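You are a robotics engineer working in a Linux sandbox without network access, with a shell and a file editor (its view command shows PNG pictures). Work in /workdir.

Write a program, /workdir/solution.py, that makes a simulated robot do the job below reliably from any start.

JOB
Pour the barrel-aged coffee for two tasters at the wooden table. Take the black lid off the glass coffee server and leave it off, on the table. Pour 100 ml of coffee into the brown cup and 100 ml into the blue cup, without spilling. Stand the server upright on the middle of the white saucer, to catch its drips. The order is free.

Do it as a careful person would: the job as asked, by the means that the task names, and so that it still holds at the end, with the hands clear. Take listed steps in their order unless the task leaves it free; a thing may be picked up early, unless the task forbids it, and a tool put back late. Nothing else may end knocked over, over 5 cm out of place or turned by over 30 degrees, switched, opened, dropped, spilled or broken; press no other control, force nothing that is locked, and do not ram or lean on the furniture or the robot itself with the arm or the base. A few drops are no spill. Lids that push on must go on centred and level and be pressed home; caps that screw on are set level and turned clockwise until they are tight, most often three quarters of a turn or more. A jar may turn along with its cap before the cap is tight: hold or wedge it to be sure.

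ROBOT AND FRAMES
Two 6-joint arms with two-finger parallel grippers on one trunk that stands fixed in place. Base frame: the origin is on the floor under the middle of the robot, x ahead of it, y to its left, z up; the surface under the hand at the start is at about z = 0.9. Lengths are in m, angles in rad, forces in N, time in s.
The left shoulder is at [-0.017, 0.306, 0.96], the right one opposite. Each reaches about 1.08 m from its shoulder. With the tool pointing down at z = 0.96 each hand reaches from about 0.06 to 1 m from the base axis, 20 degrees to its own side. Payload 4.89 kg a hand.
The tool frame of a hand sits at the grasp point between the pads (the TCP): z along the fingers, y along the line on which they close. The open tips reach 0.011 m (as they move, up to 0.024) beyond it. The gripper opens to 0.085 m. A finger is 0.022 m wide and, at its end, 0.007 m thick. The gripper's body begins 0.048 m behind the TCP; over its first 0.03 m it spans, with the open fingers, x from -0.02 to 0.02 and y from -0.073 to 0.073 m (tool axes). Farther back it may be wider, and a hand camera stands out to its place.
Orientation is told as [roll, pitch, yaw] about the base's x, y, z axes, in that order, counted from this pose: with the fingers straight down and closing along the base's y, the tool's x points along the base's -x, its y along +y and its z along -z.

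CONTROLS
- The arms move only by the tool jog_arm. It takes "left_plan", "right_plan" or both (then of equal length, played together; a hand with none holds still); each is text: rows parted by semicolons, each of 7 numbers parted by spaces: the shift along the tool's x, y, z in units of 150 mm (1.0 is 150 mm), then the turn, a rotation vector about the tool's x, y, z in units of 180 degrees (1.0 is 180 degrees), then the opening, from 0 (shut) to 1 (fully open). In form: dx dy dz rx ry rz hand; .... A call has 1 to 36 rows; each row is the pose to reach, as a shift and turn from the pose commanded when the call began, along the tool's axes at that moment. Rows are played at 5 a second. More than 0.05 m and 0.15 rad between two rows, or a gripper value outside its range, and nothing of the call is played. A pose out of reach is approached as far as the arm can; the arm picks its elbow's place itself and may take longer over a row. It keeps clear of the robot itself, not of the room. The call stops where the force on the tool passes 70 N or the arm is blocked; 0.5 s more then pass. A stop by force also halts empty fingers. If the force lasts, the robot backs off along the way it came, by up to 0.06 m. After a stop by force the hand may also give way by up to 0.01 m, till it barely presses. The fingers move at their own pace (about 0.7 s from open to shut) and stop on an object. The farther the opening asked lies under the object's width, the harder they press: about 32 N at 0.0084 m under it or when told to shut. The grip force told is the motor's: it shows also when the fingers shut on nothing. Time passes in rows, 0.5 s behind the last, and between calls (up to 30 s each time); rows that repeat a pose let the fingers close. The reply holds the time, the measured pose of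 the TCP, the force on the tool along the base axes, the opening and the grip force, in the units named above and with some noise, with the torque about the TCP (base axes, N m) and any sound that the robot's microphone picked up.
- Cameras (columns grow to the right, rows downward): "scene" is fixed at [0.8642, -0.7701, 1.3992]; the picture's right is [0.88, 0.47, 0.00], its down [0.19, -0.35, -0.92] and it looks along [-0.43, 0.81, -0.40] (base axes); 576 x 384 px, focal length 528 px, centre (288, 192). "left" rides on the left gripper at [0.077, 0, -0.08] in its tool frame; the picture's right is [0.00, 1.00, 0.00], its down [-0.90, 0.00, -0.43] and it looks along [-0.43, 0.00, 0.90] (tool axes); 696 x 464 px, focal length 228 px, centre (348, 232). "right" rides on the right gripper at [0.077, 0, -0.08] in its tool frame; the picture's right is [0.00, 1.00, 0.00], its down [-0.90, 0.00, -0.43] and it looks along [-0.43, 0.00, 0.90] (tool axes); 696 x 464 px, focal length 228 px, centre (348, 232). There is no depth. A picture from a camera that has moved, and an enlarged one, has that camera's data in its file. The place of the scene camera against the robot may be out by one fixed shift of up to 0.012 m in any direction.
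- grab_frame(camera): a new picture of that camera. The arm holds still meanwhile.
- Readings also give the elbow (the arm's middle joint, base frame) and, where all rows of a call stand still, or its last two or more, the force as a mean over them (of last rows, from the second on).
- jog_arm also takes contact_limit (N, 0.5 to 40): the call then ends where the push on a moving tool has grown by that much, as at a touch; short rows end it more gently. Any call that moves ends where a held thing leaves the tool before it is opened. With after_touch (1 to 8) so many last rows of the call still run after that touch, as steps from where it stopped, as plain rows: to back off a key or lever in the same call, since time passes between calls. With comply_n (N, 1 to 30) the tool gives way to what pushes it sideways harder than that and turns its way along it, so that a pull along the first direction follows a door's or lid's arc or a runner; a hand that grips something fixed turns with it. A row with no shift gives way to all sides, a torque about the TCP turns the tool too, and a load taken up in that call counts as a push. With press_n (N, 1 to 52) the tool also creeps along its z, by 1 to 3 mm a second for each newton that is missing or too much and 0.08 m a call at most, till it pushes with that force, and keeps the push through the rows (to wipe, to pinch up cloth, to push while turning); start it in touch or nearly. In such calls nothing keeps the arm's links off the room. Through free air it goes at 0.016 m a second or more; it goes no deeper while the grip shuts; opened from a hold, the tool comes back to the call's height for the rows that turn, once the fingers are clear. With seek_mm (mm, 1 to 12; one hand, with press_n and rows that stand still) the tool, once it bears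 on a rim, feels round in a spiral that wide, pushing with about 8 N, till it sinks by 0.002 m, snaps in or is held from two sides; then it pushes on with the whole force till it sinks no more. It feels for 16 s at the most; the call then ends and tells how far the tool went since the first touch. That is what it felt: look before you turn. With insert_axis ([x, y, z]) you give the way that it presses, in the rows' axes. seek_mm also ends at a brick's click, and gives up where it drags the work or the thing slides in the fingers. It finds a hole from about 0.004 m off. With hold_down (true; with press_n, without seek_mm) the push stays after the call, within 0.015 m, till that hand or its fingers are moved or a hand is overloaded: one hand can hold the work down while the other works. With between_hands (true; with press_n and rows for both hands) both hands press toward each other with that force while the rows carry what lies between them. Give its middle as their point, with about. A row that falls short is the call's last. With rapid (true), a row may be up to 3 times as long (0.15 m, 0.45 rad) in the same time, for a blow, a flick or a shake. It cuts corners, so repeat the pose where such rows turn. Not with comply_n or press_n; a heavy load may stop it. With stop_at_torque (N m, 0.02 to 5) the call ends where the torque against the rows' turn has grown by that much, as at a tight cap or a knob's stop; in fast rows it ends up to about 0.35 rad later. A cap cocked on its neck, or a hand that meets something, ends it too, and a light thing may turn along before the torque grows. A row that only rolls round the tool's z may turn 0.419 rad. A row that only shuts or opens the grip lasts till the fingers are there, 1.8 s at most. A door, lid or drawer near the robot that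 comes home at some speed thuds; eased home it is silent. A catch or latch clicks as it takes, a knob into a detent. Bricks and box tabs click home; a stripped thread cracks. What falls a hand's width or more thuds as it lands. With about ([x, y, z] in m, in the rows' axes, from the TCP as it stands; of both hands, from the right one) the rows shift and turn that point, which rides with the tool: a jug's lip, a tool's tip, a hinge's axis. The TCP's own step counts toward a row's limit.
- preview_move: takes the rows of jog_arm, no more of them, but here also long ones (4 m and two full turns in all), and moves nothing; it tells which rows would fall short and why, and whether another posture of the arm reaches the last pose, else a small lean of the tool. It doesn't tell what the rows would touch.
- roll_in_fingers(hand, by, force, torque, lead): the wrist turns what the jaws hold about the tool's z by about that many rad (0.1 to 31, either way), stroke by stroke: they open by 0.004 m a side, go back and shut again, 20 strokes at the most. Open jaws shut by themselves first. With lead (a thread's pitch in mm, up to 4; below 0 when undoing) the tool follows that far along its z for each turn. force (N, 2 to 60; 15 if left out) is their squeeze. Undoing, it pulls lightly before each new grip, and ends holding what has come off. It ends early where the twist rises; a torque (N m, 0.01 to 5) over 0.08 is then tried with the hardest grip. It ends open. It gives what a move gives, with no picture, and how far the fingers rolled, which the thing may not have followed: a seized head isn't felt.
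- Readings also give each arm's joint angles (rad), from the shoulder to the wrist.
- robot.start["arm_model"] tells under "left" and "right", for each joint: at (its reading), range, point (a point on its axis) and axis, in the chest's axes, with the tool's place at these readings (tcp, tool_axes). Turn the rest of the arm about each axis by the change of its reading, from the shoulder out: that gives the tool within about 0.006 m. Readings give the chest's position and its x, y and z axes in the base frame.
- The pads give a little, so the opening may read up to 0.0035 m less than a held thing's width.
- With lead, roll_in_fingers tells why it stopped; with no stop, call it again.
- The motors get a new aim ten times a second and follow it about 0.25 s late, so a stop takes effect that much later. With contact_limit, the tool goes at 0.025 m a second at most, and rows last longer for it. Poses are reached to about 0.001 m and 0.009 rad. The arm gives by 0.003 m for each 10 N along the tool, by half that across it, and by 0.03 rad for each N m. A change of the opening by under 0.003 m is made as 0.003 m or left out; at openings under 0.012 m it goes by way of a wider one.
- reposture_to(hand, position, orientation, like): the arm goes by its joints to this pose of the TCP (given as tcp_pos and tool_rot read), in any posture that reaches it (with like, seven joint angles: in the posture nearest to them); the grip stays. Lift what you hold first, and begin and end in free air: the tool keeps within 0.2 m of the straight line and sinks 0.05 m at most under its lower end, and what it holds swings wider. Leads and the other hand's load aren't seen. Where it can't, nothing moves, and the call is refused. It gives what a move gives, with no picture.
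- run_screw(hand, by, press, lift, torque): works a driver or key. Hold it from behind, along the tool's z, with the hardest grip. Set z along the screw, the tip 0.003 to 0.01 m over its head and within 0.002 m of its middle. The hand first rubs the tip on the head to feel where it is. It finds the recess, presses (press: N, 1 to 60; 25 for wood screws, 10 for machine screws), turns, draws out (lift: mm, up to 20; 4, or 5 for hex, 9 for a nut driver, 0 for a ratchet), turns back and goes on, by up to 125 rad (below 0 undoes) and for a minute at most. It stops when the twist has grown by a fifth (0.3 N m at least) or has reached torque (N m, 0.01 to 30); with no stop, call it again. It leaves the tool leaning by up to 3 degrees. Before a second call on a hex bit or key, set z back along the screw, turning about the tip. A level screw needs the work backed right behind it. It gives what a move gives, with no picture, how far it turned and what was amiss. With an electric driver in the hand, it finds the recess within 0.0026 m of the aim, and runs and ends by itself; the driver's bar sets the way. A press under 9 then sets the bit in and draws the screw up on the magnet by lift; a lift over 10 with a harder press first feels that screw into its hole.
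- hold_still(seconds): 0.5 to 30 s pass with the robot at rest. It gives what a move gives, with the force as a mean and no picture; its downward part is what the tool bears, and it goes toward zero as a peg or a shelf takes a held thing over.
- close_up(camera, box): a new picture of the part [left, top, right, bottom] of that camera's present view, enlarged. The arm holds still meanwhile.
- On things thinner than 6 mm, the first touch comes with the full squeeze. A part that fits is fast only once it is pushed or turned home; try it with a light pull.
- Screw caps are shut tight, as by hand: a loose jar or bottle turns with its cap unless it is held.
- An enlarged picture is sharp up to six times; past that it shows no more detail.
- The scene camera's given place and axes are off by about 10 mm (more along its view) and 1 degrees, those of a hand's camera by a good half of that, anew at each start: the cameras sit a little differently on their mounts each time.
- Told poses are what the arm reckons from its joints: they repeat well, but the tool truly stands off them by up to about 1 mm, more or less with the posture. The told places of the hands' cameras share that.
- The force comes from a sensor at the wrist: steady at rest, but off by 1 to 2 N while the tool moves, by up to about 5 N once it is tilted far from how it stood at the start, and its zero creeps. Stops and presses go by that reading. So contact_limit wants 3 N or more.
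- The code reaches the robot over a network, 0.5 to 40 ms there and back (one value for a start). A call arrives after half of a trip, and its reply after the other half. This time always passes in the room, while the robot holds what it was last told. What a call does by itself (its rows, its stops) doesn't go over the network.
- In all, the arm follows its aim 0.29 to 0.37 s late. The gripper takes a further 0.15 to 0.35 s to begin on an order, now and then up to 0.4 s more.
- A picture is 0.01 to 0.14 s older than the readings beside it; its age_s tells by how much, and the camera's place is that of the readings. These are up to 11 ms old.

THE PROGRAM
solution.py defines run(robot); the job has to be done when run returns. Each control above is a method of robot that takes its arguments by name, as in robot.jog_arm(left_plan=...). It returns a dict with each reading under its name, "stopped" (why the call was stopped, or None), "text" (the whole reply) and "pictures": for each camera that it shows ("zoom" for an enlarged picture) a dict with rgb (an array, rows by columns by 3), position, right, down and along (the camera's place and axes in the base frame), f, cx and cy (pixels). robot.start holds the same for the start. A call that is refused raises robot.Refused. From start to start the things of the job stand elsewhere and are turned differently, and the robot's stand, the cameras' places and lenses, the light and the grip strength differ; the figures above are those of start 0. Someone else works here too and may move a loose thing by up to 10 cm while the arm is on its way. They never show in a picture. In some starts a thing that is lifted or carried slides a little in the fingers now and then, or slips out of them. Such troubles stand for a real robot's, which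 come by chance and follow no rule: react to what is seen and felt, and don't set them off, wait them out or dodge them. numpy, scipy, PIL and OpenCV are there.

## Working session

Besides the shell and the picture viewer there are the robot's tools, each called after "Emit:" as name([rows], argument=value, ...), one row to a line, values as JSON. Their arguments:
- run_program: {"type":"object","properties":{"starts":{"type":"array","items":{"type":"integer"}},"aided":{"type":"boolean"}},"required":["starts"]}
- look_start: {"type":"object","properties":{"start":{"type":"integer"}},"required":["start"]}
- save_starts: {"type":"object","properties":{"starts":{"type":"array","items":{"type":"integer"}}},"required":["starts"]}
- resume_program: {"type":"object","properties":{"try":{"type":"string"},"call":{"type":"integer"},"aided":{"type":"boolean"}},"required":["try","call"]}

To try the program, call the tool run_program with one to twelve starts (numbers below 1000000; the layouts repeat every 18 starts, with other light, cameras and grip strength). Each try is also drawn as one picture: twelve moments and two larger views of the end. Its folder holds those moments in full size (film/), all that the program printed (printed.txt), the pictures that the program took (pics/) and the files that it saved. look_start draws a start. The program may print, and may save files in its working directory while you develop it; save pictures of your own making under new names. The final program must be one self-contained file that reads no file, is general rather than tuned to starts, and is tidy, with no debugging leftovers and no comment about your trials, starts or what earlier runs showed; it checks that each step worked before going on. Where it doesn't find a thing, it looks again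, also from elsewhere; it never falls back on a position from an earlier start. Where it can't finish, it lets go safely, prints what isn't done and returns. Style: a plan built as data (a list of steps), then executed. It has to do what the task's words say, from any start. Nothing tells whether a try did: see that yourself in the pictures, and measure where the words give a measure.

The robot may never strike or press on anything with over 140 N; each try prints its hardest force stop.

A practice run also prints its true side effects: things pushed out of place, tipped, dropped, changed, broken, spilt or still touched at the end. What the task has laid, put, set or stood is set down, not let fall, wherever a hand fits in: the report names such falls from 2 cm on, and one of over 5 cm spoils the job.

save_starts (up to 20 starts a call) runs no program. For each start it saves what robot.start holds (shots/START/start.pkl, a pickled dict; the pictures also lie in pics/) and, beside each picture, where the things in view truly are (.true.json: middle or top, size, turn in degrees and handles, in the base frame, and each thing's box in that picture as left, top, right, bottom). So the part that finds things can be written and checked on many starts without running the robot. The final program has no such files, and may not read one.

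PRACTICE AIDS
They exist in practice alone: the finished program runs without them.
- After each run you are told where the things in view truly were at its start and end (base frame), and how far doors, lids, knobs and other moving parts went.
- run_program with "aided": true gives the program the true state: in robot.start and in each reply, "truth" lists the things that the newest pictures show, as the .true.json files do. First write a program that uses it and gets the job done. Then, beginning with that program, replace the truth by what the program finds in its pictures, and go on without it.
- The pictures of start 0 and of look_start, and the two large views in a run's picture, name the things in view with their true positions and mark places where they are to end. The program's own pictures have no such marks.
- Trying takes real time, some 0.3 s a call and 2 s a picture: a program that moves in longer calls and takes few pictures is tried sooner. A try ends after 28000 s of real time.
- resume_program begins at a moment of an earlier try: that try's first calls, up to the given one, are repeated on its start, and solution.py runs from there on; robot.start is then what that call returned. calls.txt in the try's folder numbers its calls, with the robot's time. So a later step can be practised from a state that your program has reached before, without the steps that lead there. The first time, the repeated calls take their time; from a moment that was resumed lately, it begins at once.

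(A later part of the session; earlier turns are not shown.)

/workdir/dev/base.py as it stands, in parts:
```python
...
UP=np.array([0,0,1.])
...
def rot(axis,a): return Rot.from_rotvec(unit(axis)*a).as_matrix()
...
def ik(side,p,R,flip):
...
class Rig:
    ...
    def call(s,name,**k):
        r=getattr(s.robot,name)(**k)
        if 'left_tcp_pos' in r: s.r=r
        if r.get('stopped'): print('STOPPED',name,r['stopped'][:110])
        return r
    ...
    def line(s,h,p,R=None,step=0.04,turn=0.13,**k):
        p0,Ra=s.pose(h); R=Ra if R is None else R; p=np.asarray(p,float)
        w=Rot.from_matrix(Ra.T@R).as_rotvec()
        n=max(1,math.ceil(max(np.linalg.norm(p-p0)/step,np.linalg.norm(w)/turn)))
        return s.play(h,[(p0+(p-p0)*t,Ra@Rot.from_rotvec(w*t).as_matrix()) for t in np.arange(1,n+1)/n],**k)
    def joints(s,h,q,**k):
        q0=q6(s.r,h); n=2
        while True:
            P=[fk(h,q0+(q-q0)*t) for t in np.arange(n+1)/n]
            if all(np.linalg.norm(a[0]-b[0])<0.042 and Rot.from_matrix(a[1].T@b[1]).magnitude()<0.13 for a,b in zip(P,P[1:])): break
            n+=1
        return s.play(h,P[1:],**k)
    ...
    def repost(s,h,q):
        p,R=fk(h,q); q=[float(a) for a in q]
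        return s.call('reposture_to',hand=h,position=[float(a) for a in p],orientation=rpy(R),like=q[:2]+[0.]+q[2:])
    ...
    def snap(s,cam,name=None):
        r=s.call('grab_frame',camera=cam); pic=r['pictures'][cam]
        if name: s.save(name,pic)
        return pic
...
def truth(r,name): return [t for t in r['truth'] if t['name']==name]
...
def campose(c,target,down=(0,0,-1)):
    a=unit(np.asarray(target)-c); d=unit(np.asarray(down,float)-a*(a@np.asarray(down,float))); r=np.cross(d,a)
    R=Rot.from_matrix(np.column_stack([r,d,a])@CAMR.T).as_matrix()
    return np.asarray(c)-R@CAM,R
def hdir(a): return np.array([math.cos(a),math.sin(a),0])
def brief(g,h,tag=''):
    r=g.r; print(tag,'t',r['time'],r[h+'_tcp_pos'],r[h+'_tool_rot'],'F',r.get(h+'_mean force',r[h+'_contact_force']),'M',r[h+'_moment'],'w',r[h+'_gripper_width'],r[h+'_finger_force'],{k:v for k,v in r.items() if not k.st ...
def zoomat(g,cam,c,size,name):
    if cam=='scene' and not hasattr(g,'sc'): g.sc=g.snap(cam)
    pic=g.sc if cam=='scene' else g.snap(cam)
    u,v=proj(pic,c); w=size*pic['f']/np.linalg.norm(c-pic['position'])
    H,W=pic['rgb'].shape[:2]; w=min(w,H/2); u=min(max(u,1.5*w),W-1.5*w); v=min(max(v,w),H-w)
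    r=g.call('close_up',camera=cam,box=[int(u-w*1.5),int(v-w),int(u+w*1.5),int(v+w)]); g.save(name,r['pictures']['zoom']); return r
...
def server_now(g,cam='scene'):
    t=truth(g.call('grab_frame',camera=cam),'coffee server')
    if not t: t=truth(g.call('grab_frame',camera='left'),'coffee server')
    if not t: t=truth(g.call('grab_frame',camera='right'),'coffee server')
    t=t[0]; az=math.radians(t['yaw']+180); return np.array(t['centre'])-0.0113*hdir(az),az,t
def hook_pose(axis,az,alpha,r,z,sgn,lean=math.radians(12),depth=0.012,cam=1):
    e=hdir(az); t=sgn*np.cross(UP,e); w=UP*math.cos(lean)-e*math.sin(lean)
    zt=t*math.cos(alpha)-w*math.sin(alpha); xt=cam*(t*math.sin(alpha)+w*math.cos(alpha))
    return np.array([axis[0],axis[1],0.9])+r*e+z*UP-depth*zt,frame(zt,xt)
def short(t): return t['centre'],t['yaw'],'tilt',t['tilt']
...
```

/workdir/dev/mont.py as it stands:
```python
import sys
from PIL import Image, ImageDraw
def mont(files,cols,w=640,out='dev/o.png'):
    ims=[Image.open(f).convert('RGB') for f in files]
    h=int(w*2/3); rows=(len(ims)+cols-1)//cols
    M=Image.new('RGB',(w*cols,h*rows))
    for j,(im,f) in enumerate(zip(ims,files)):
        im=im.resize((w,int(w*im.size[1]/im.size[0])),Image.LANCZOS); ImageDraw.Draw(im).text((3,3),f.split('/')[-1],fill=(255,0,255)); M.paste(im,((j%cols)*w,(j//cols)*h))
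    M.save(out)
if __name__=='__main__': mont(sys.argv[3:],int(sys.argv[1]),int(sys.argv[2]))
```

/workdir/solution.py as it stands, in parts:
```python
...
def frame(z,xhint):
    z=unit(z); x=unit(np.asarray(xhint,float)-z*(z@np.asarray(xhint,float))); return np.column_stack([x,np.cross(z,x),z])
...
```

Emit:
resume_program(try="004_start12", call=21, aided=true)

```text
start 12: the program ran to its end; ended at 175 s after 107 calls; force stops 0; side effects: none; picture: runs/007_start12/film.png
truly, at the start (base frame, m): coffee server middle [0.52, -0.073, 0.96], turned 132.0 degrees; coffee cup middle [0.308, 0.008, 0.929], turned -172.0 degrees; coffee cup middle [0.688, 0.127, 0.929], turned 90.0 degrees; saucer middle [0.857, -0.049, 0.91], turned -1.0 degrees; coffee bag middle [0.508, 0.217, 0.992], turned 71.0 degrees; server lid middle [0.513, -0.065, 1.017], turned 133.0 degrees
truly, at the end (base frame, m): coffee server middle [0.549, -0.059, 0.96], turned 141.0 degrees; coffee cup middle [0.308, 0.008, 0.929], turned -172.0 degrees; coffee cup middle [0.688, 0.127, 0.929], turned 90.0 degrees; saucer middle [0.857, -0.049, 0.91], turned -1.0 degrees; server lid middle [0.35, -0.25, 0.911], turned 133.0 degrees; kitchen scale middle [0.84, -0.23, 0.909], turned 90.0 degrees; coffee bag middle [0.508, 0.217, 0.992], turned 71.0 degrees; kitchen scale tare button middle [0.926, -0.175, 0.919], slid to -0.0 (shut 0.0, open 0.002)
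truly, parts that move: kitchen scale tare button slides from 0 (shut) to 2 (open) mm: -0 at the start, -0 to -0 on the way, -0 at the end

hold t 50.6 [0.5596, -0.1269, 1.0107] [0.732, 1.222, -1.71] F [-0.49, -3.4, -4.45] M [-0.25, -0.1, 0.36] w 0.0108 37.4 {}
([0.526, -0.072, 0.983], 135.0, 'tilt', 8)
LOAD [(np.float64(0.0017), 0.3, 0.0108), (np.float64(0.0038), 0.5, 0.0108), (np.float64(0.0063), -0.3, 0.0108), (np.float64(0.0083), -0.1, 0.0108), (np.float64(0.0106), -0.0, 0.0108), (np.float64(0.0144), 0.1, 0.0108), (np.float64(0.0176), 0.1, 0.0108), (np.float64(0.0215), 1.7, 0.0108)] ([0.527, -0.073, 0.983], 135.0, 'tilt', 8)
GRIP 40 0.078 0.075 ([0.526, -0.072, 0.96], 136.0, 'tilt', 0)
[ 0.08124496  0.08469248  1.85744645 -0.38724832 -1.15304017 -0.63775589]
STOPPED jog_arm stopped in row 5 (right hand): the force on the tool changed by as much as was asked; the commanded pose now l
zero t 90.1 [0.5568, -0.1303, 0.9922] [0.323, 0.841, -2.091] F [-0.36, -1.92, 1.16] M [0.1, 0.11, 0.17] w 0.0201 0.0 {}
grip t 92.0 [0.5571, -0.1306, 0.9923] [0.312, 0.848, -2.1] F [0.46, -2.74, 1.56] M [0.14, 0.07, 0.17] w 0.0099 37.9 {}
hold t 97.3 [0.5698, -0.1214, 1.0135] [0.327, 0.848, -2.088] F [-0.54, -2.62, -2.8] M [-0.09, -0.08, 0.16] w 0.0105 37.5 {}
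([0.544, -0.065, 0.969], 137.0, 'tilt', 11)
LOAD [(np.float64(0.0021), -0.1, 0.0105), (np.float64(0.0035), 0.0, 0.0105), (np.float64(0.0065), -0.5, 0.0105), (np.float64(0.0078), -0.5, 0.0105), (np.float64(0.011), 0.4, 0.0105), (np.float64(0.0142), -0.4, 0.0105), (np.float64(0.0176), -0.7, 0.0105), (np.float64(0.022), -0.4, 0.0105)] ([0.544, -0.065, 0.969], 137.0, 'tilt', 11)
STOPPED jog_arm stopped in row 7 (right hand): the held thing left the tool; the commanded pose is now the measured one
GRIP 15 0.0765 0.085 ([0.547, -0.061, 0.96], 142.0, 'tilt', 0)
[-0.11724476  0.12239391  2.06938352  0.18790014 -0.64756301 -0.56988636]
zero t 134.1 [0.5945, -0.1066, 0.9867] [0.669, 1.238, -1.588] F [-0.45, -5.04, 2.29] M [0.03, 0.12, 0.29] w 0.0195 0.1 {}
grip t 135.9 [0.594, -0.1054, 0.9864] [0.714, 1.236, -1.545] F [-0.3, -3.86, 1.29] M [-0.18, -0.12, 0.27] w 0.0111 38.1 {}
hold t 142.0 [0.5955, -0.1059, 1.0219] [0.661, 1.237, -1.599] F [-0.68, -3.01, -4.12] M [-0.25, -0.21, 0.17] w 0.0108 38.4 {}
([0.549, -0.061, 0.996], 142.0, 'tilt', 2)
LOAD [(np.float64(0.0018), 2.3, 0.0108), (np.float64(0.0035), 2.8, 0.0108), (np.float64(0.0059), 4.3, 0.0111), (np.float64(0.0077), 4.7, 0.0111), (np.float64(0.0109), 4.8, 0.0117), (np.float64(0.0133), 5.0, 0.0123), (np.float64(0.0178), 5.5, 0.0129), (np.float64(0.0224), 6.1, 0.0135)] ([0.55, -0.06, 0.996], 142.0, 'tilt', 2)
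```

```bash
cd /workdir; head -6 runs/007_start12/printed.txt | cut -c1-170; python3 dev/mont.py 3 560 runs/007_start12/h{0,2}?.png
```

```text
GRIP 15 0.078 0.075 ([0.52, -0.074, 0.96], 132.0, 'tilt', 0)
[-0.09105991 -0.03793881  2.26039424  0.3025975  -0.83338026 -0.45660767]
STOPPED jog_arm stopped in row 7 (right hand): the force on the tool changed by as much as was asked; the commanded pose now l
zero t 42.6 [0.557, -0.1299, 0.9776] [0.681, 1.237, -1.761] F [-0.34, -3.02, 1.53] M [-0.05, 0.18, 0.26] w 0.0195 0.0 {}
grip t 44.6 [0.5566, -0.1296, 0.978] [0.627, 1.251, -1.81] F [-1.65, -1.71, 2.79] M [0.55, 0.58, 0.27] w 0.012 38.1 {}
hold t 50.6 [0.5596, -0.1269, 1.0107] [0.732, 1.222, -1.71] F [-0.49, -3.4, -4.45] M [-0.25, -0.1, 0.36] w 0.0108 37.4 {}
```

View /workdir/dev/o.png

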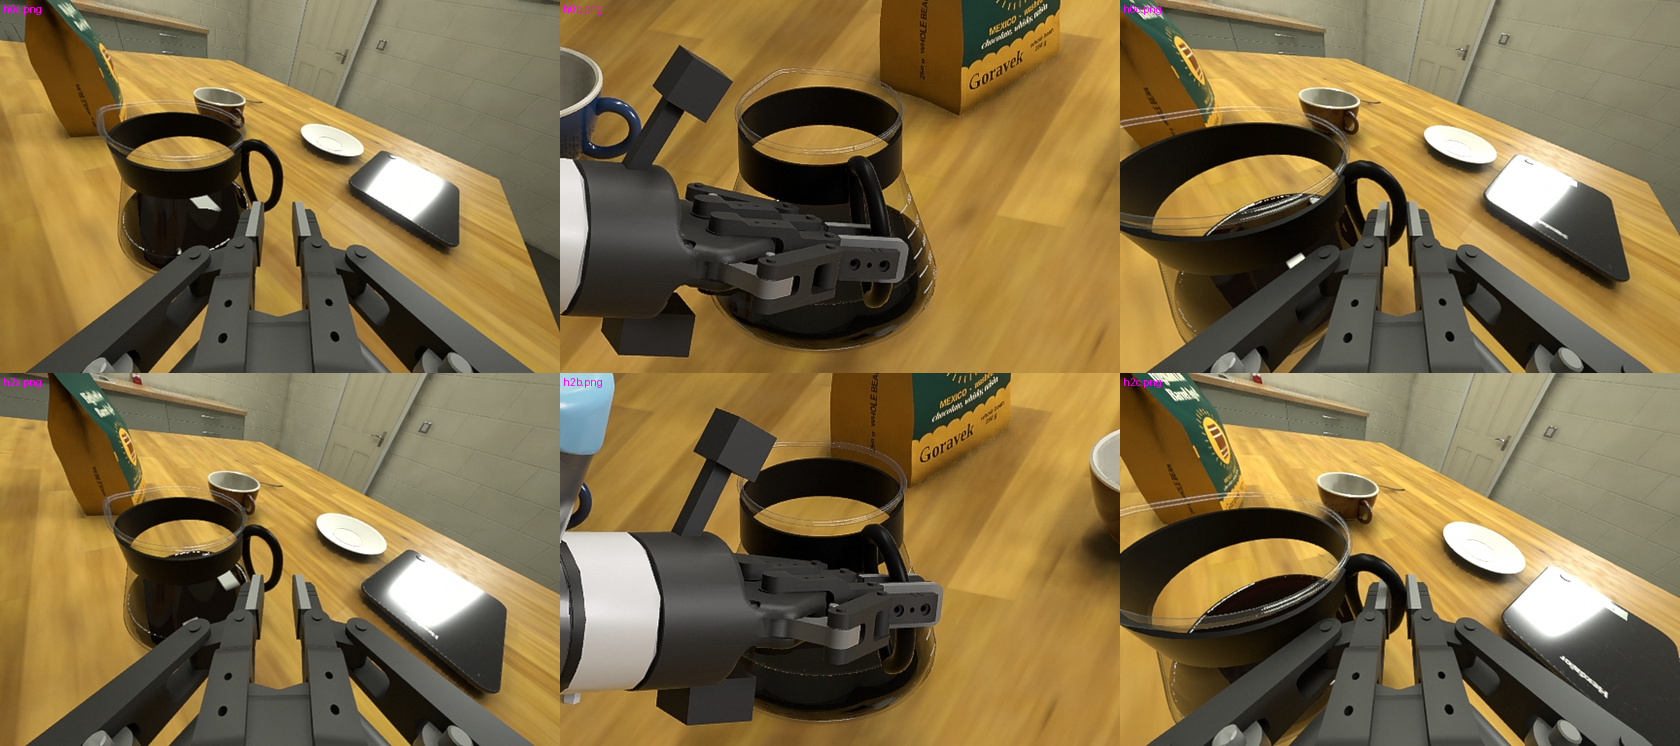

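```bash
cd /workdir; cat >> dev/base.py <<'E'
LIP=np.array([-0.052,0,0.119])
def sframe(az): e=hdir(az); return np.column_stack([e,np.cross(UP,e),UP])
def pour_pose(lip,az,th):
    S=rot(np.cross(hdir(az),UP),th)@sframe(az); return lip-S@LIP,S
def held(grip,o,S): return o+S@grip[0],S@grip[1]
def cup_axis(t): return np.array(t['centre'])+0.013*hdir(math.radians(t['yaw']))
E
cat > dev/x5.py <<'E'
def run(robot):
    g=Rig(robot); h='right'
    c,az,t=server_now(g); c[2]=0.9
    p,R=hook_pose(c,az,math.radians(20),0.0775,0.085,1,lean=math.radians(15),depth=0.010)
    grip=(sframe(az).T@(p-c),sframe(az).T@R)
    g.open[h]=0.019/0.085
    g.repost(h,ik(h,p-0.06*R[:,2]+[0,0,0.15],R,-1)); g.joints(h,ik(h,p-0.05*R[:,2],R,-1)); g.line(h,p-0.05*R[:,2],R)
    g.line(h,p,R,step=0.01,contact_limit=6); g.call('hold_still',seconds=1); brief(g,h,'zero')
    g.grip(h,0); brief(g,h,'grip'); g.snap(h,'grip')
    g.line(h,p+[0,0,0.08],R,step=0.005); g.call('hold_still',seconds=2); brief(g,h,'hold'); print(short(server_now(g)[2])); g.snap(h,'lifted')
    sc=np.array([0.83,-0.23,0.918]); az2=math.radians(-70)
    def weigh(n):
        g.line(h,*held(grip,sc+[0,0,0.06],sframe(az2)),step=0.02,turn=0.06); g.line(h,*held(grip,sc,sframe(az2)),step=0.004); g.grip(h,0.017/0.085); g.call('hold_still',seconds=2)
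        zoomat(g,'scene',np.array([0.88,-0.23,0.93]),0.1,n); print(short(server_now(g)[2])); g.grip(h,0)
        g.line(h,*held(grip,sc+[0,0,0.08],sframe(az2)),step=0.005)
    weigh('w0')
    cup=np.array([0.688,0.140,0.959]); az3=math.radians(-55)
    g.line('left',[0.45,0.25,1.3]); pl,Rl=campose(cup+[0.0,0.06,0.27],cup,down=(0.5,-1,0)); print(ik('left',pl,Rl,1)); g.joints('left',ik('left',pl,Rl,1))
    zoomat(g,'left',cup,0.06,'c_empty')
    lip=cup+0.022*hdir(az3)+[0,0,0.04]
    g.line(h,*held(grip,*pour_pose(lip+[0,0,0.08],az3,0)),step=0.02,turn=0.06)
    g.line(h,*held(grip,*pour_pose(lip+[0,0,0.01],az3,math.radians(40))),step=0.02,turn=0.05)
    for th in range(42,72,2):
        g.line(h,*held(grip,*pour_pose(lip,az3,math.radians(th))),turn=0.01); g.call('hold_still',seconds=2); brief(g,h,str(th))
        r=zoomat(g,'left',cup,0.06,'c%02d'%th); print([short(t) for t in truth(r,'coffee server')])
    print(r['truth'])
    g.line(h,*held(grip,*pour_pose(lip+[0,0,0.01],az3,math.radians(40))),step=0.02,turn=0.08)
    g.line(h,*held(grip,*pour_pose(lip+[0,0,0.08],az3,0)),step=0.02,turn=0.06)
    weigh('w1'); zoomat(g,'left',cup,0.06,'c_full')
E
cat dev/base.py dev/x5.py > solution.py
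```

```text
(no output)
```

Emit:
resume_program(try="004_start12", call=21, aided=true)

```text
start 12: the program ran to its end; ended at 168 s after 99 calls; force stops 0; side effects: server is still touched; picture: runs/008_start12/film.png
truly, at the start (base frame, m): coffee server middle [0.52, -0.073, 0.96], turned 132.0 degrees; coffee cup middle [0.308, 0.008, 0.929], turned -172.0 degrees; coffee cup middle [0.688, 0.127, 0.929], turned 90.0 degrees; saucer middle [0.857, -0.049, 0.91], turned -1.0 degrees; coffee bag middle [0.508, 0.217, 0.992], turned 71.0 degrees; server lid middle [0.513, -0.065, 1.017], turned 133.0 degrees
truly, at the end (base frame, m): coffee server middle [0.841, -0.24, 1.051], turned 108.0 degrees; coffee cup middle [0.308, 0.008, 0.929], turned -172.0 degrees; coffee cup middle [0.676, 0.146, 0.929], turned 99.0 degrees; saucer middle [0.857, -0.049, 0.91], turned -1.0 degrees; kitchen scale middle [0.84, -0.23, 0.909], turned 90.0 degrees; kitchen scale tare button middle [0.926, -0.175, 0.919], slid to -0.0 (shut 0.0, open 0.002); coffee bag middle [0.508, 0.217, 0.992], turned 71.0 degrees; teaspoon middle [0.83, 0.23, 0.907], turned 174.0 degrees
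truly, parts that move: kitchen scale tare button slides from 0 (shut) to 2 (open) mm: -0 at the start, -0 to -0 on the way, -0 at the end
.7465, 0.04, 1.0917] [1.468, 0.274, -1.325] F [-0.68, -3.19, -3.56] M [-0.07, 0.35, 0.39] w 0.0108 38.1 {}
[([0.758, 0.055, 1.022], 109.0, 'tilt', 62)]
60 t 123.3 [0.7457, 0.0415, 1.0955] [1.482, 0.244, -1.321] F [-0.39, -3.21, -3.59] M [-0.06, 0.34, 0.4] w 0.0108 37.8 {}
[([0.758, 0.054, 1.025], 107.0, 'tilt', 63)]
62 t 127.5 [0.7423, 0.0448, 1.0984] [1.485, 0.216, -1.315] F [-0.15, -3.28, -3.71] M [-0.04, 0.29, 0.43] w 0.0108 37.4 {}
[([0.756, 0.056, 1.028], 108.0, 'tilt', 65)]
64 t 132.0 [0.7408, 0.048, 1.1007] [1.508, 0.183, -1.318] F [-0.02, -3.5, -3.38] M [-0.04, 0.36, 0.49] w 0.0108 37.7 {}
[([0.756, 0.057, 1.031], 105.0, 'tilt', 67)]
66 t 136.2 [0.7393, 0.051, 1.1039] [1.513, 0.148, -1.314] F [-0.47, -3.09, -3.26] M [-0.02, 0.34, 0.39] w 0.0108 38.0 {}
[([0.755, 0.058, 1.034], 104.0, 'tilt', 69)]
68 t 140.4 [0.7369, 0.0538, 1.1068] [1.531, 0.108, -1.305] F [-0.35, -3.23, -2.7] M [-0.04, 0.4, 0.4] w 0.0108 37.9 {}
[([0.755, 0.059, 1.037], 102.0, 'tilt', 72)]
70 t 144.5 [0.7348, 0.0568, 1.1094] [1.541, 0.084, -1.311] F [-0.55, -3.19, -2.57] M [-0.03, 0.38, 0.4] w 0.0108 37.9 {}
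[([0.754, 0.06, 1.04], 99.0, 'tilt', 73)]
[{'name': 'coffee server', 'centre': [0.754, 0.06, 1.04], 'size': [0.147, 0.124, 0.119], 'yaw': 99.0, 'tilt': 73, 'foot_top_z': [0.947, 1.133], 'handles': [[0.753, 0.049, 1.106]]}, {'name': 'coffee cup', 'centre': [0.308, 0.008, 0.929], 'size': [0.125, 0.099, 0.059], 'yaw': -172.0, 'tilt': 0, 'foot_top_z': [0.9, 0.959], 'handles': [[0.364, 0.016, 0.934]]}, {'name': 'coffee cup', 'centre': [0.676, 0.146, 0.929], 'size': [0.125, 0.099, 0.059], 'yaw': 99.0, 'tilt': 0, 'foot_top_z': [0.9, 0.959], 'handles': [[0.685, 0.09, 0.934]]}, {'name': 'saucer', 'centre': [0.857, -0.049, 0.91], 'size': [0.15, 0.148, 0.02], 'yaw': -1.0, 'tilt': 0, 'foot_top_z': [0.9, 0.92]}, {'name': 'coffee bag', 'centre': [0.508, 0.217, 0.992], 'size': [0.107, 0.075, 0.184], 'yaw': 71.0, 'tilt': 0, 'foot_top_z': [0.9, 1.084]}, {'name': 'teaspoon', 'centre': [0.83, 0.23, 0.907], 'size': [0.14, 0.029, 0.014], 'yaw': 174.0, 'tilt': 0, 'foot_top_z': [0.9, 0.914], 'handles': [[0.849, 0.228, 0.907]]}, {'name': 'kitchen scale tare button', 'centre': [0.926, -0.175, 0.919], 'handles': [[0.926, -0.175, 0.921]], 'moves': 'slides', 'axis': [0.0, 0.0, -1.0], 'now': -0.0, 'shut_open': [0.0, 0.002]}, {'name': 'kitchen scale', 'centre': [0.84, -0.23, 0.909], 'size': [0.17, 0.22, 0.018], 'yaw': 90.0, 'tilt': 0, 'foot_top_z': [0.9, 0.918]}]
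([0.842, -0.242, 0.978], 107.0, 'tilt', 0)
```

```bash
cd /workdir; head -28 runs/008_start12/printed.txt | cut -c1-150; python3 dev/mont.py 5 400 runs/008_start12/{w0,w1,grip,lifted,c_empty,c42,c46,c48,c50,c52,c54,c58,c62,c70,c_full}.png
```

```text
zero t 42.8 [0.5561, -0.1282, 0.9885] [0.667, 1.138, -1.789] F [-0.59, -3.26, 1.62] M [0.0, 0.16, 0.32] w 0.0189 0.1 {}
grip t 44.6 [0.5558, -0.1284, 0.988] [0.621, 1.143, -1.828] F [-1.4, -2.61, 1.8] M [0.32, 0.46, 0.31] w 0.0111 37.6 {}
hold t 51.3 [0.557, -0.1282, 1.0682] [0.695, 1.135, -1.761] F [-0.51, -3.01, -4.48] M [-0.24, -0.12, 0.31] w 0.0111 37.6 {}
([0.523, -0.076, 1.036], 133.0, 'tilt', 4)
([0.835, -0.242, 0.978], 111.0, 'tilt', 0)
[ 0.25196223  0.69920346  0.60135413  1.06240822  1.69432586 -0.85280296]
42 t 85.6 [0.7595, 0.0219, 1.0626] [1.354, 0.536, -1.368] F [-0.71, -2.87, -3.36] M [-0.17, 0.28, 0.34] w 0.0108 38.0 {}
[([0.76, 0.052, 0.997], 114.0, 'tilt', 46)]
44 t 89.8 [0.7586, 0.0234, 1.0663] [1.367, 0.51, -1.361] F [-0.4, -3.01, -3.88] M [-0.11, 0.17, 0.35] w 0.0108 37.8 {}
[([0.76, 0.052, 1.0], 114.0, 'tilt', 48)]
46 t 94.0 [0.7566, 0.025, 1.0697] [1.381, 0.466, -1.355] F [-0.08, -2.95, -3.9] M [-0.11, 0.22, 0.33] w 0.0108 37.2 {}
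[([0.759, 0.051, 1.002], 113.0, 'tilt', 50)]
48 t 98.0 [0.7554, 0.0275, 1.0743] [1.4, 0.445, -1.346] F [-0.36, -3.06, -3.63] M [-0.12, 0.27, 0.36] w 0.0108 37.7 {}
[([0.76, 0.052, 1.007], 112.0, 'tilt', 51)]
50 t 102.2 [0.7538, 0.0299, 1.0777] [1.409, 0.41, -1.344] F [-0.56, -3.1, -3.82] M [-0.07, 0.22, 0.42] w 0.0108 38.6 {}
[([0.759, 0.053, 1.009], 112.0, 'tilt', 53)]
52 t 106.4 [0.7519, 0.0315, 1.0813] [1.431, 0.375, -1.335] F [-0.49, -3.05, -3.69] M [-0.08, 0.24, 0.38] w 0.0108 38.4 {}
[([0.759, 0.052, 1.012], 111.0, 'tilt', 56)]
54 t 110.6 [0.7503, 0.0341, 1.0846] [1.436, 0.344, -1.333] F [-0.33, -3.14, -3.85] M [-0.06, 0.23, 0.38] w 0.0108 37.8 {}
[([0.758, 0.053, 1.015], 111.0, 'tilt', 57)]
56 t 114.8 [0.7496, 0.0371, 1.0887] [1.457, 0.311, -1.327] F [-0.51, -3.11, -3.72] M [-0.07, 0.27, 0.37] w 0.0108 37.9 {}
[([0.759, 0.054, 1.019], 109.0, 'tilt', 59)]
58 t 119.1 [0.7465, 0.04, 1.0917] [1.468, 0.274, -1.325] F [-0.68, -3.19, -3.56] M [-0.07, 0.35, 0.39] w 0.0108 38.1 {}
[([0.758, 0.055, 1.022], 109.0, 'tilt', 62)]
60 t 123.3 [0.7457, 0.0415, 1.0955] [1.482, 0.244, -1.321] F [-0.39, -3.21, -3.59] M [-0.06, 0.34, 0.4] w 0.0108 37.8 {}
[([0.758, 0.054, 1.025], 107.0, 'tilt', 63)]
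62 t 127.5 [0.7423, 0.0448, 1.0984] [1.485, 0.216, -1.315] F [-0.15, -3.28, -3.71] M [-0.04, 0.29, 0.43] w 0.0108 37.4 {}
[([0.756, 0.056, 1.028], 108.0, 'tilt', 65)]
```

View /workdir/dev/o.png

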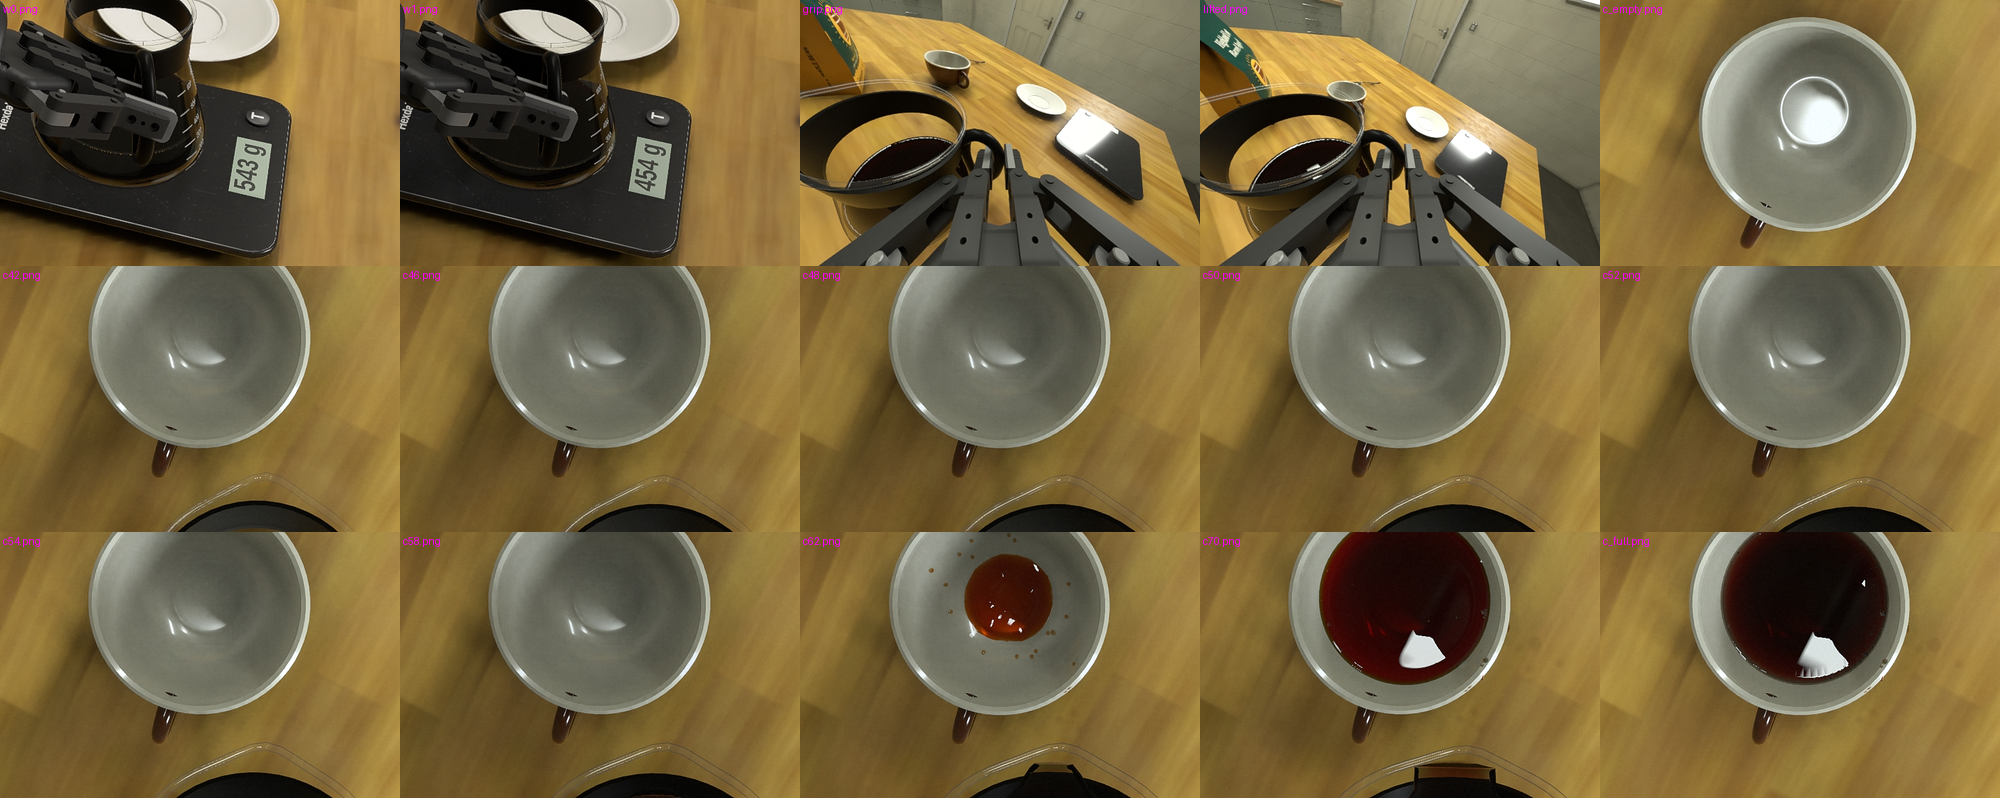

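```bash
cd /workdir; python3 dev/mont.py 3 600 runs/008_start12/{c60,c62,c64,c66,c68,c70}.png
```

```text
(no output)
```

View /workdir/dev/o.png

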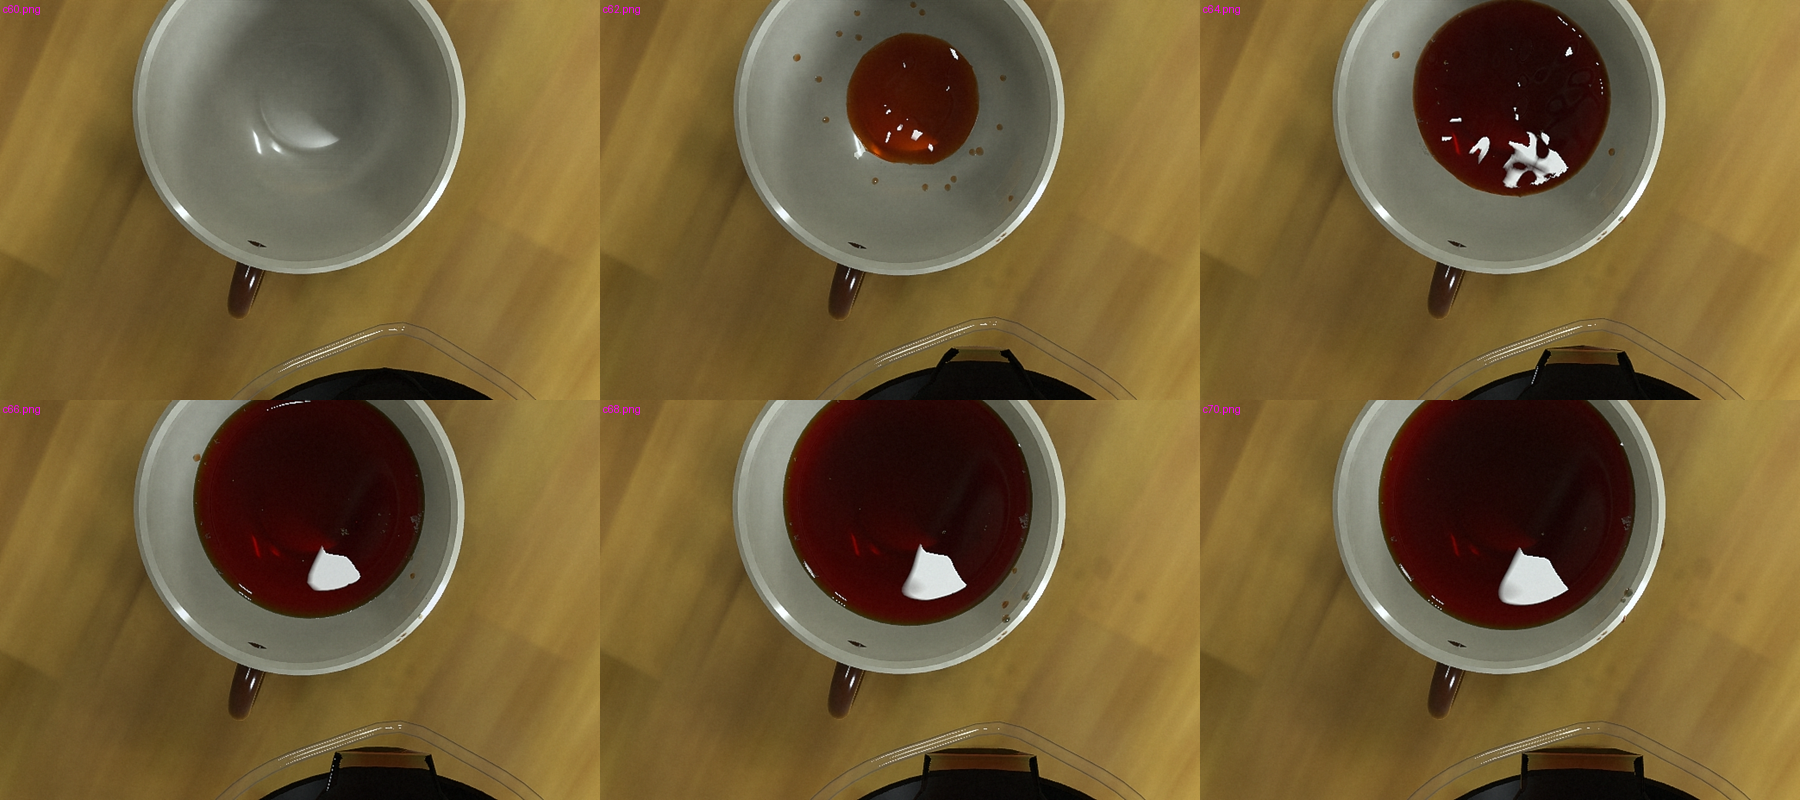

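```bash
cd /workdir; mkdir -p src; cat > src/a_geometry.py <<'E'
"""Take the lid off a coffee server, pour 100 ml into each of two cups, stand the server on a saucer.

Lengths are in m, angles in rad, poses are 4x4 matrices in the base frame.
"""
import itertools
import math
from dataclasses import dataclass, field, replace
from functools import cached_property

import cv2
import numpy as np
from scipy import ndimage
from scipy.optimize import least_squares
from scipy.spatial.transform import Rotation

rad = np.radians
X, Y, Z = np.eye(3)
HANDS = ("left", "right")
TABLE_Z = 0.9


class Trouble(Exception):
    """A step has not worked; it may be tried again."""


# ---------------------------------------------------------------- geometry

def vec(x, y, z):
    return np.stack(np.broadcast_arrays(x, y, z), -1).astype(float)


def norm(v):
    return np.linalg.norm(v, axis=-1)


def unit(v):
    return v / np.maximum(norm(v), 1e-12)[..., None]


def dot(a, b):
    return (a * b).sum(-1)


def heading(azimuth):
    return vec(np.cos(azimuth), np.sin(azimuth), 0)


def wrap(angle):
    return (angle + np.pi) % (2 * np.pi) - np.pi


def pose(position=(0, 0, 0), axes=np.eye(3)):
    position = np.asarray(position, float)
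    out = np.zeros(np.broadcast_shapes(position.shape[:-1], axes.shape[:-2]) + (4, 4))
    out[..., :3, :3], out[..., :3, 3], out[..., 3, 3] = axes, position, 1
    return out


def turn(axis, angle):
    vectors = np.asarray(angle, float)[..., None] * axis
    axes = Rotation.from_rotvec(vectors.reshape(-1, 3)).as_matrix()
    return pose(axes=axes.reshape(vectors.shape[:-1] + (3, 3)))


def nudge(six):
    """The pose for a shift and a rotation vector."""
    return pose(six[:3], Rotation.from_rotvec(six[3:]).as_matrix())


def offset(a, b):
    """The shift and the rotation vector from pose a to pose b, in a's axes."""
    step = np.linalg.inv(a) @ b
    return np.concatenate([step[..., :3, 3], Rotation.from_matrix(step[..., :3, :3]).as_rotvec()], -1)


def apply(frame, points):
    return points @ np.swapaxes(frame[..., :3, :3], -1, -2) + frame[..., None, :3, 3]


def combos(*values):
    """Every combination of the values, as one flat array for each argument."""
    return [a.ravel() for a in np.meshgrid(*values, indexing="ij")]


def between(a, b, count):
    return np.array([a @ nudge(offset(a, b) * t) for t in np.linspace(0, 1, count)])


E
cat > src/b_arm.py <<'E'
# ---------------------------------------------------------------- the arms
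# Joints are the six that move. The left arm is the mirror image of the right one.

SHOULDER = np.array([0.06, -0.42, 0.96])
UPPER_ARM, FOREARM, WRIST_SIDE, WRIST_LINK, TOOL_LENGTH = 0.425, 0.392, 0.134, 0.1, 0.242
JOINT_LOW = np.array([-1.2, -0.75, 0.2, -1.09, -2.85, -2.98])
JOINT_HIGH = np.array([1.9, 1.5, 2.7, 4.6, 2.85, 2.98])
MIRROR = {"left": np.array([1, -1, 1]), "right": np.array([1, 1, 1])}
FULL_OPENING = 0.085
FINGERS_DOWN = pose(axes=np.diag([-1.0, 1.0, -1.0]))
CAMERA_MOUNT = pose([0.077, 0, -0.08], Rotation.from_euler("zy", [90, -25.5], degrees=True).as_matrix())

# Resting joints for the two postures of the wrist: +1 suits a steep hand, -1 a level one.
REST = {1: np.array([-0.35, -0.45, 1.55, 1.1, 1.57, 0.0]),
        -1: np.array([-0.35, -0.45, 1.55, -0.6, -1.57, 0.0])}

# Balls (x, y, z, radius) that cover the hand in its tool frame; the fingers come last.
HAND_BALLS = np.array([
    [0, 0, -0.255, 0.046], [0, 0, -0.21, 0.044], [0, 0, -0.165, 0.044], [0, 0, -0.125, 0.042],
    [0.085, 0, -0.095, 0.027], [0.055, 0, -0.115, 0.015], [-0.044, 0, -0.118, 0.022],
    [-0.044, 0, -0.098, 0.022], [0, 0, -0.085, 0.034], [0, 0.04, -0.062, 0.022], [0, -0.04, -0.062, 0.022],
    [0, 0.022, -0.03, 0.018], [0, -0.022, -0.03, 0.018], [0, 0, 0.006, 0.019]])
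LIMB_RADII = np.repeat([0.056, 0.058, 0.04, 0.044], [7, 3, 9, 6])
ARM_RADII = np.concatenate([LIMB_RADII, HAND_BALLS[:, 3]])


def skeleton(q):
    """Elbow, three wrist points, the arm plane's normal and the tool's x and z, for a right arm."""
    q0, q1, q2, q3, q4, q5 = np.moveaxis(q, -1, 0)[..., None]
    out, normal = heading(q0[..., 0]), heading(q0[..., 0] + np.pi / 2)
    link = np.cos(q1 + q2 - q3) * out - np.sin(q1 + q2 - q3) * Z
    elbow = SHOULDER + UPPER_ARM * (np.sin(q1) * out + np.cos(q1) * Z)
    wrist1 = elbow + FOREARM * (np.sin(q1 + q2) * out + np.cos(q1 + q2) * Z)
    wrist2 = wrist1 + WRIST_SIDE * normal
    z = np.cos(q4) * normal + np.sin(q4) * np.cross(normal, link)
    x = -np.cos(q5) * link - np.sin(q5) * np.cross(z, link)
    return elbow, wrist1, wrist2, wrist2 + WRIST_LINK * link, normal, x, z


def forward(hand, q):
    *_, wrist3, _, x, z = (v * MIRROR[hand] for v in skeleton(q))
    return pose(wrist3 + TOOL_LENGTH * z, np.stack([x, np.cross(z, x), z], -1))


def inverse(hand, wrist, tool):
    """Joints for tool poses in one posture of the wrist; NaN where they are out of reach."""
    x, z, tcp = (tool[..., :3, i] * MIRROR[hand] for i in (0, 2, 3))
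    wrist3 = tcp - TOOL_LENGTH * z - SHOULDER
    with np.errstate(invalid="ignore", divide="ignore"):
        q0 = np.arctan2(wrist3[..., 1], wrist3[..., 0]) - np.arcsin(WRIST_SIDE / norm(wrist3[..., :2]))
        out, normal = heading(q0), heading(q0 + np.pi / 2)
        q4 = wrist * np.arccos(dot(z, normal))
        link = np.cross(z, normal) / np.sin(q4)[..., None]
        q5 = np.arctan2(-dot(x, np.cross(z, link)), -dot(x, link))
        wrist1 = wrist3 - WRIST_LINK * link
        ahead, high = dot(wrist1, out), wrist1[..., 2]
        q2 = np.arccos((ahead ** 2 + high ** 2 - UPPER_ARM ** 2 - FOREARM ** 2) / (2 * UPPER_ARM * FOREARM))
        q1 = np.arctan2(ahead, high) - np.arctan2(FOREARM * np.sin(q2), UPPER_ARM + FOREARM * np.cos(q2))
        q3 = wrap(q1 + q2 - np.arctan2(dot(link, out), link[..., 2])) + np.pi / 2
    q = np.stack([q0, q1, q2, q3, q4, q5], -1)
    good = ((q > JOINT_LOW) & (q < JOINT_HIGH)).all(-1) & (np.abs(q4) > 0.3)
    return np.where(good[..., None], q, np.nan)


def arm_balls(hand, q):
    """Centres of the balls that cover an arm, matching ARM_RADII."""
    elbow, wrist1, wrist2, wrist3, normal, _, _ = skeleton(q)
    limbs = [(SHOULDER + 0.138 * normal, elbow + 0.138 * normal, 7),
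             (elbow + 0.02 * normal, elbow + 0.14 * normal, 3),
             (elbow + 0.007 * normal, wrist1 + 0.007 * normal, 9),
             (wrist1 - 0.012 * normal, wrist2 - 0.035 * normal, 3),
             (wrist2 - 0.15 * (wrist3 - wrist2), wrist3, 3)]
    centres = np.concatenate([np.linspace(a, b, n, axis=-2) for a, b, n in limbs], -2) * MIRROR[hand]
    return np.concatenate([centres, apply(forward(hand, q), HAND_BALLS[:, :3])], -2)


def ball_gap(centres, radii, others, other_radii):
    """The narrowest gap between two sets of balls."""
    squares = (dot(centres, centres)[..., None] + dot(others, others)[..., None, :]
               - 2 * centres @ np.swapaxes(others, -1, -2))
    return (np.sqrt(np.maximum(squares, 0)) - radii[:, None] - other_radii).min((-2, -1))


def post_gap(centres, radii, posts):
    """The narrowest gap between balls and upright cylinders (x, y, radius, top)."""
    aside = norm(centres[..., None, :2] - posts[:, :2]) - posts[:, 2]
    above = centres[..., None, 2] - posts[:, 3]
    gap = np.hypot(np.maximum(aside, 0), np.maximum(above, 0)) + np.minimum(np.maximum(aside, above), 0)
    return (gap - radii[:, None]).min((-2, -1))


E
cat > dev/survey1.py <<'E'

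import pickle
def play(robot,st,hand,poses,op=1.0):
    for i in range(0,len(poses),36):
        r=st['r']; M=pose(r[hand+'_tcp_pos'],Rotation.from_euler('xyz',r[hand+'_tool_rot']).as_matrix())@FINGERS_DOWN
        rows=offset(M,poses[i:i+36])/np.repeat([0.15,np.pi],3)
        st['r']=robot.jog_arm(**{hand+'_plan':';'.join(' '.join('%.5f'%a for a in [*row,op]) for row in rows)})
        if st['r']['stopped']: print(st['r']['stopped'])
def qof(st,hand): return np.delete(st['r'][hand+'_joint angles'],2)
def goto(robot,st,hand,q):
    q0=qof(st,hand); n=2
    while True:
        P=forward(hand,np.linspace(q0,q,n)); d=offset(P[:-1],P[1:])
        if norm(d[:,:3]).max()<0.042 and norm(d[:,3:]).max()<0.13: break
        n+=1
    play(robot,st,hand,np.concatenate([P[1:],P[-1:],P[-1:]]))
SURVEY=[(0.45,-0.2,1.33,0,0),(0.62,-0.28,1.26,90,0),(0.7,-0.1,1.25,160,0),(0.76,-0.12,1.27,0,12),(0.62,0.02,1.25,-90,0)]
def run(robot):
    st={'r':robot.start}; out=[]
    for h in HANDS:
        T=forward(h,qof(st,h)); 
        if T[2,3]<1.2: play(robot,st,h,between(T,pose([0,0,1.25-T[2,3]])@T,10)[1:])
    for h in HANDS: goto(robot,st,h,REST[1])
    for h in HANDS:
        m=MIRROR[h]
        for x,y,z,yaw,tilt in SURVEY:
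            T=pose(vec(x,y,z)*m)@turn(Y,-rad(tilt))@turn(Z,rad(yaw)*m[1])@FINGERS_DOWN
            goto(robot,st,h,inverse(h,1,T))
            r=robot.grab_frame(camera=h); out.append((h,r['pictures'][h],r.get('truth'),{k:v for k,v in st['r'].items() if k.startswith(h)}))
        goto(robot,st,h,REST[1])
    r=robot.grab_frame(camera='scene'); out.append(('scene',r['pictures']['scene'],r.get('truth'),None))
    pickle.dump(out,open('survey.pkl','wb'))
    for h in HANDS:
        T=forward(h,REST[-1]); q=[float(a) for a in REST[-1]]
        r=robot.reposture_to(hand=h,position=T[:3,3].tolist(),orientation=Rotation.from_matrix((T@FINGERS_DOWN)[:3,:3]).as_euler('xyz').tolist(),like=q[:2]+[0.]+q[2:])
        print(r['time'],r[h+'_joint angles'])
E
cat src/a_geometry.py src/b_arm.py > dev/core.py; cat dev/core.py dev/survey1.py > solution.py
python3 - <<'E'
import sys; sys.path.insert(0,'.')
from solution import *
np.set_printoptions(precision=3,suppress=True)
print(CAMERA_MOUNT)
for w in(1,-1):
    T=forward('right',REST[w]); print(T[:3],inverse('right',w,T),inverse('left',w,forward('left',REST[w])))
for h in HANDS:
    m=MIRROR[h]
    for x,y,z,yaw,tilt in SURVEY:
        T=pose(vec(x,y,z)*m)@turn(Y,-rad(tilt))@turn(Z,rad(yaw)*m[1])@FINGERS_DOWN
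        print(inverse(h,1,T))
print(forward('right',np.linspace(REST[1],REST[-1],7))[:,:3,3])
E
```

```text
[[ 0.    -0.903 -0.431  0.077]
 [ 1.     0.     0.     0.   ]
 [ 0.    -0.431  0.903 -0.08 ]
 [ 0.     0.     0.     1.   ]]
[[-0.939  0.343  0.     0.354]
 [ 0.343  0.939  0.001 -0.385]
 [ 0.     0.001 -1.     1.278]] [-0.35 -0.45  1.55  1.1   1.57  0.  ] [-0.35 -0.45  1.55  1.1   1.57  0.  ]
[[ 0.121 -0.342  0.932  0.474]
 [-0.044 -0.94  -0.339 -0.428]
 [ 0.992 -0.    -0.129  1.39 ]] [-0.35 -0.45  1.55 -0.6  -1.57  0.  ] [-0.35 -0.45  1.55 -0.6  -1.57  0.  ]
[ 0.21  -0.04   1.113  1.073  1.571  0.21 ]
[ 0.011  0.215  1.027  1.242  1.571 -1.56 ]
[ 0.275  0.677  0.357  1.034  1.571 -2.517]
[0.244 0.671 0.384 1.258 1.621 0.239]
[0.477 0.658 0.391 1.048 1.571 2.047]
[ 0.21  -0.04   1.113  1.073  1.571  0.21 ]
[ 0.011  0.215  1.027  1.242  1.571 -1.56 ]
[ 0.275  0.677  0.357  1.034  1.571 -2.517]
[0.244 0.671 0.384 1.258 1.621 0.239]
[0.477 0.658 0.391 1.048 1.571 2.047]
[[ 0.354 -0.385  1.278]
 [ 0.337 -0.25   1.291]
 [ 0.351 -0.16   1.365]
 [ 0.405 -0.146  1.445]
 [ 0.475 -0.206  1.481]
 [ 0.511 -0.313  1.454]
 [ 0.474 -0.428  1.39 ]]
```

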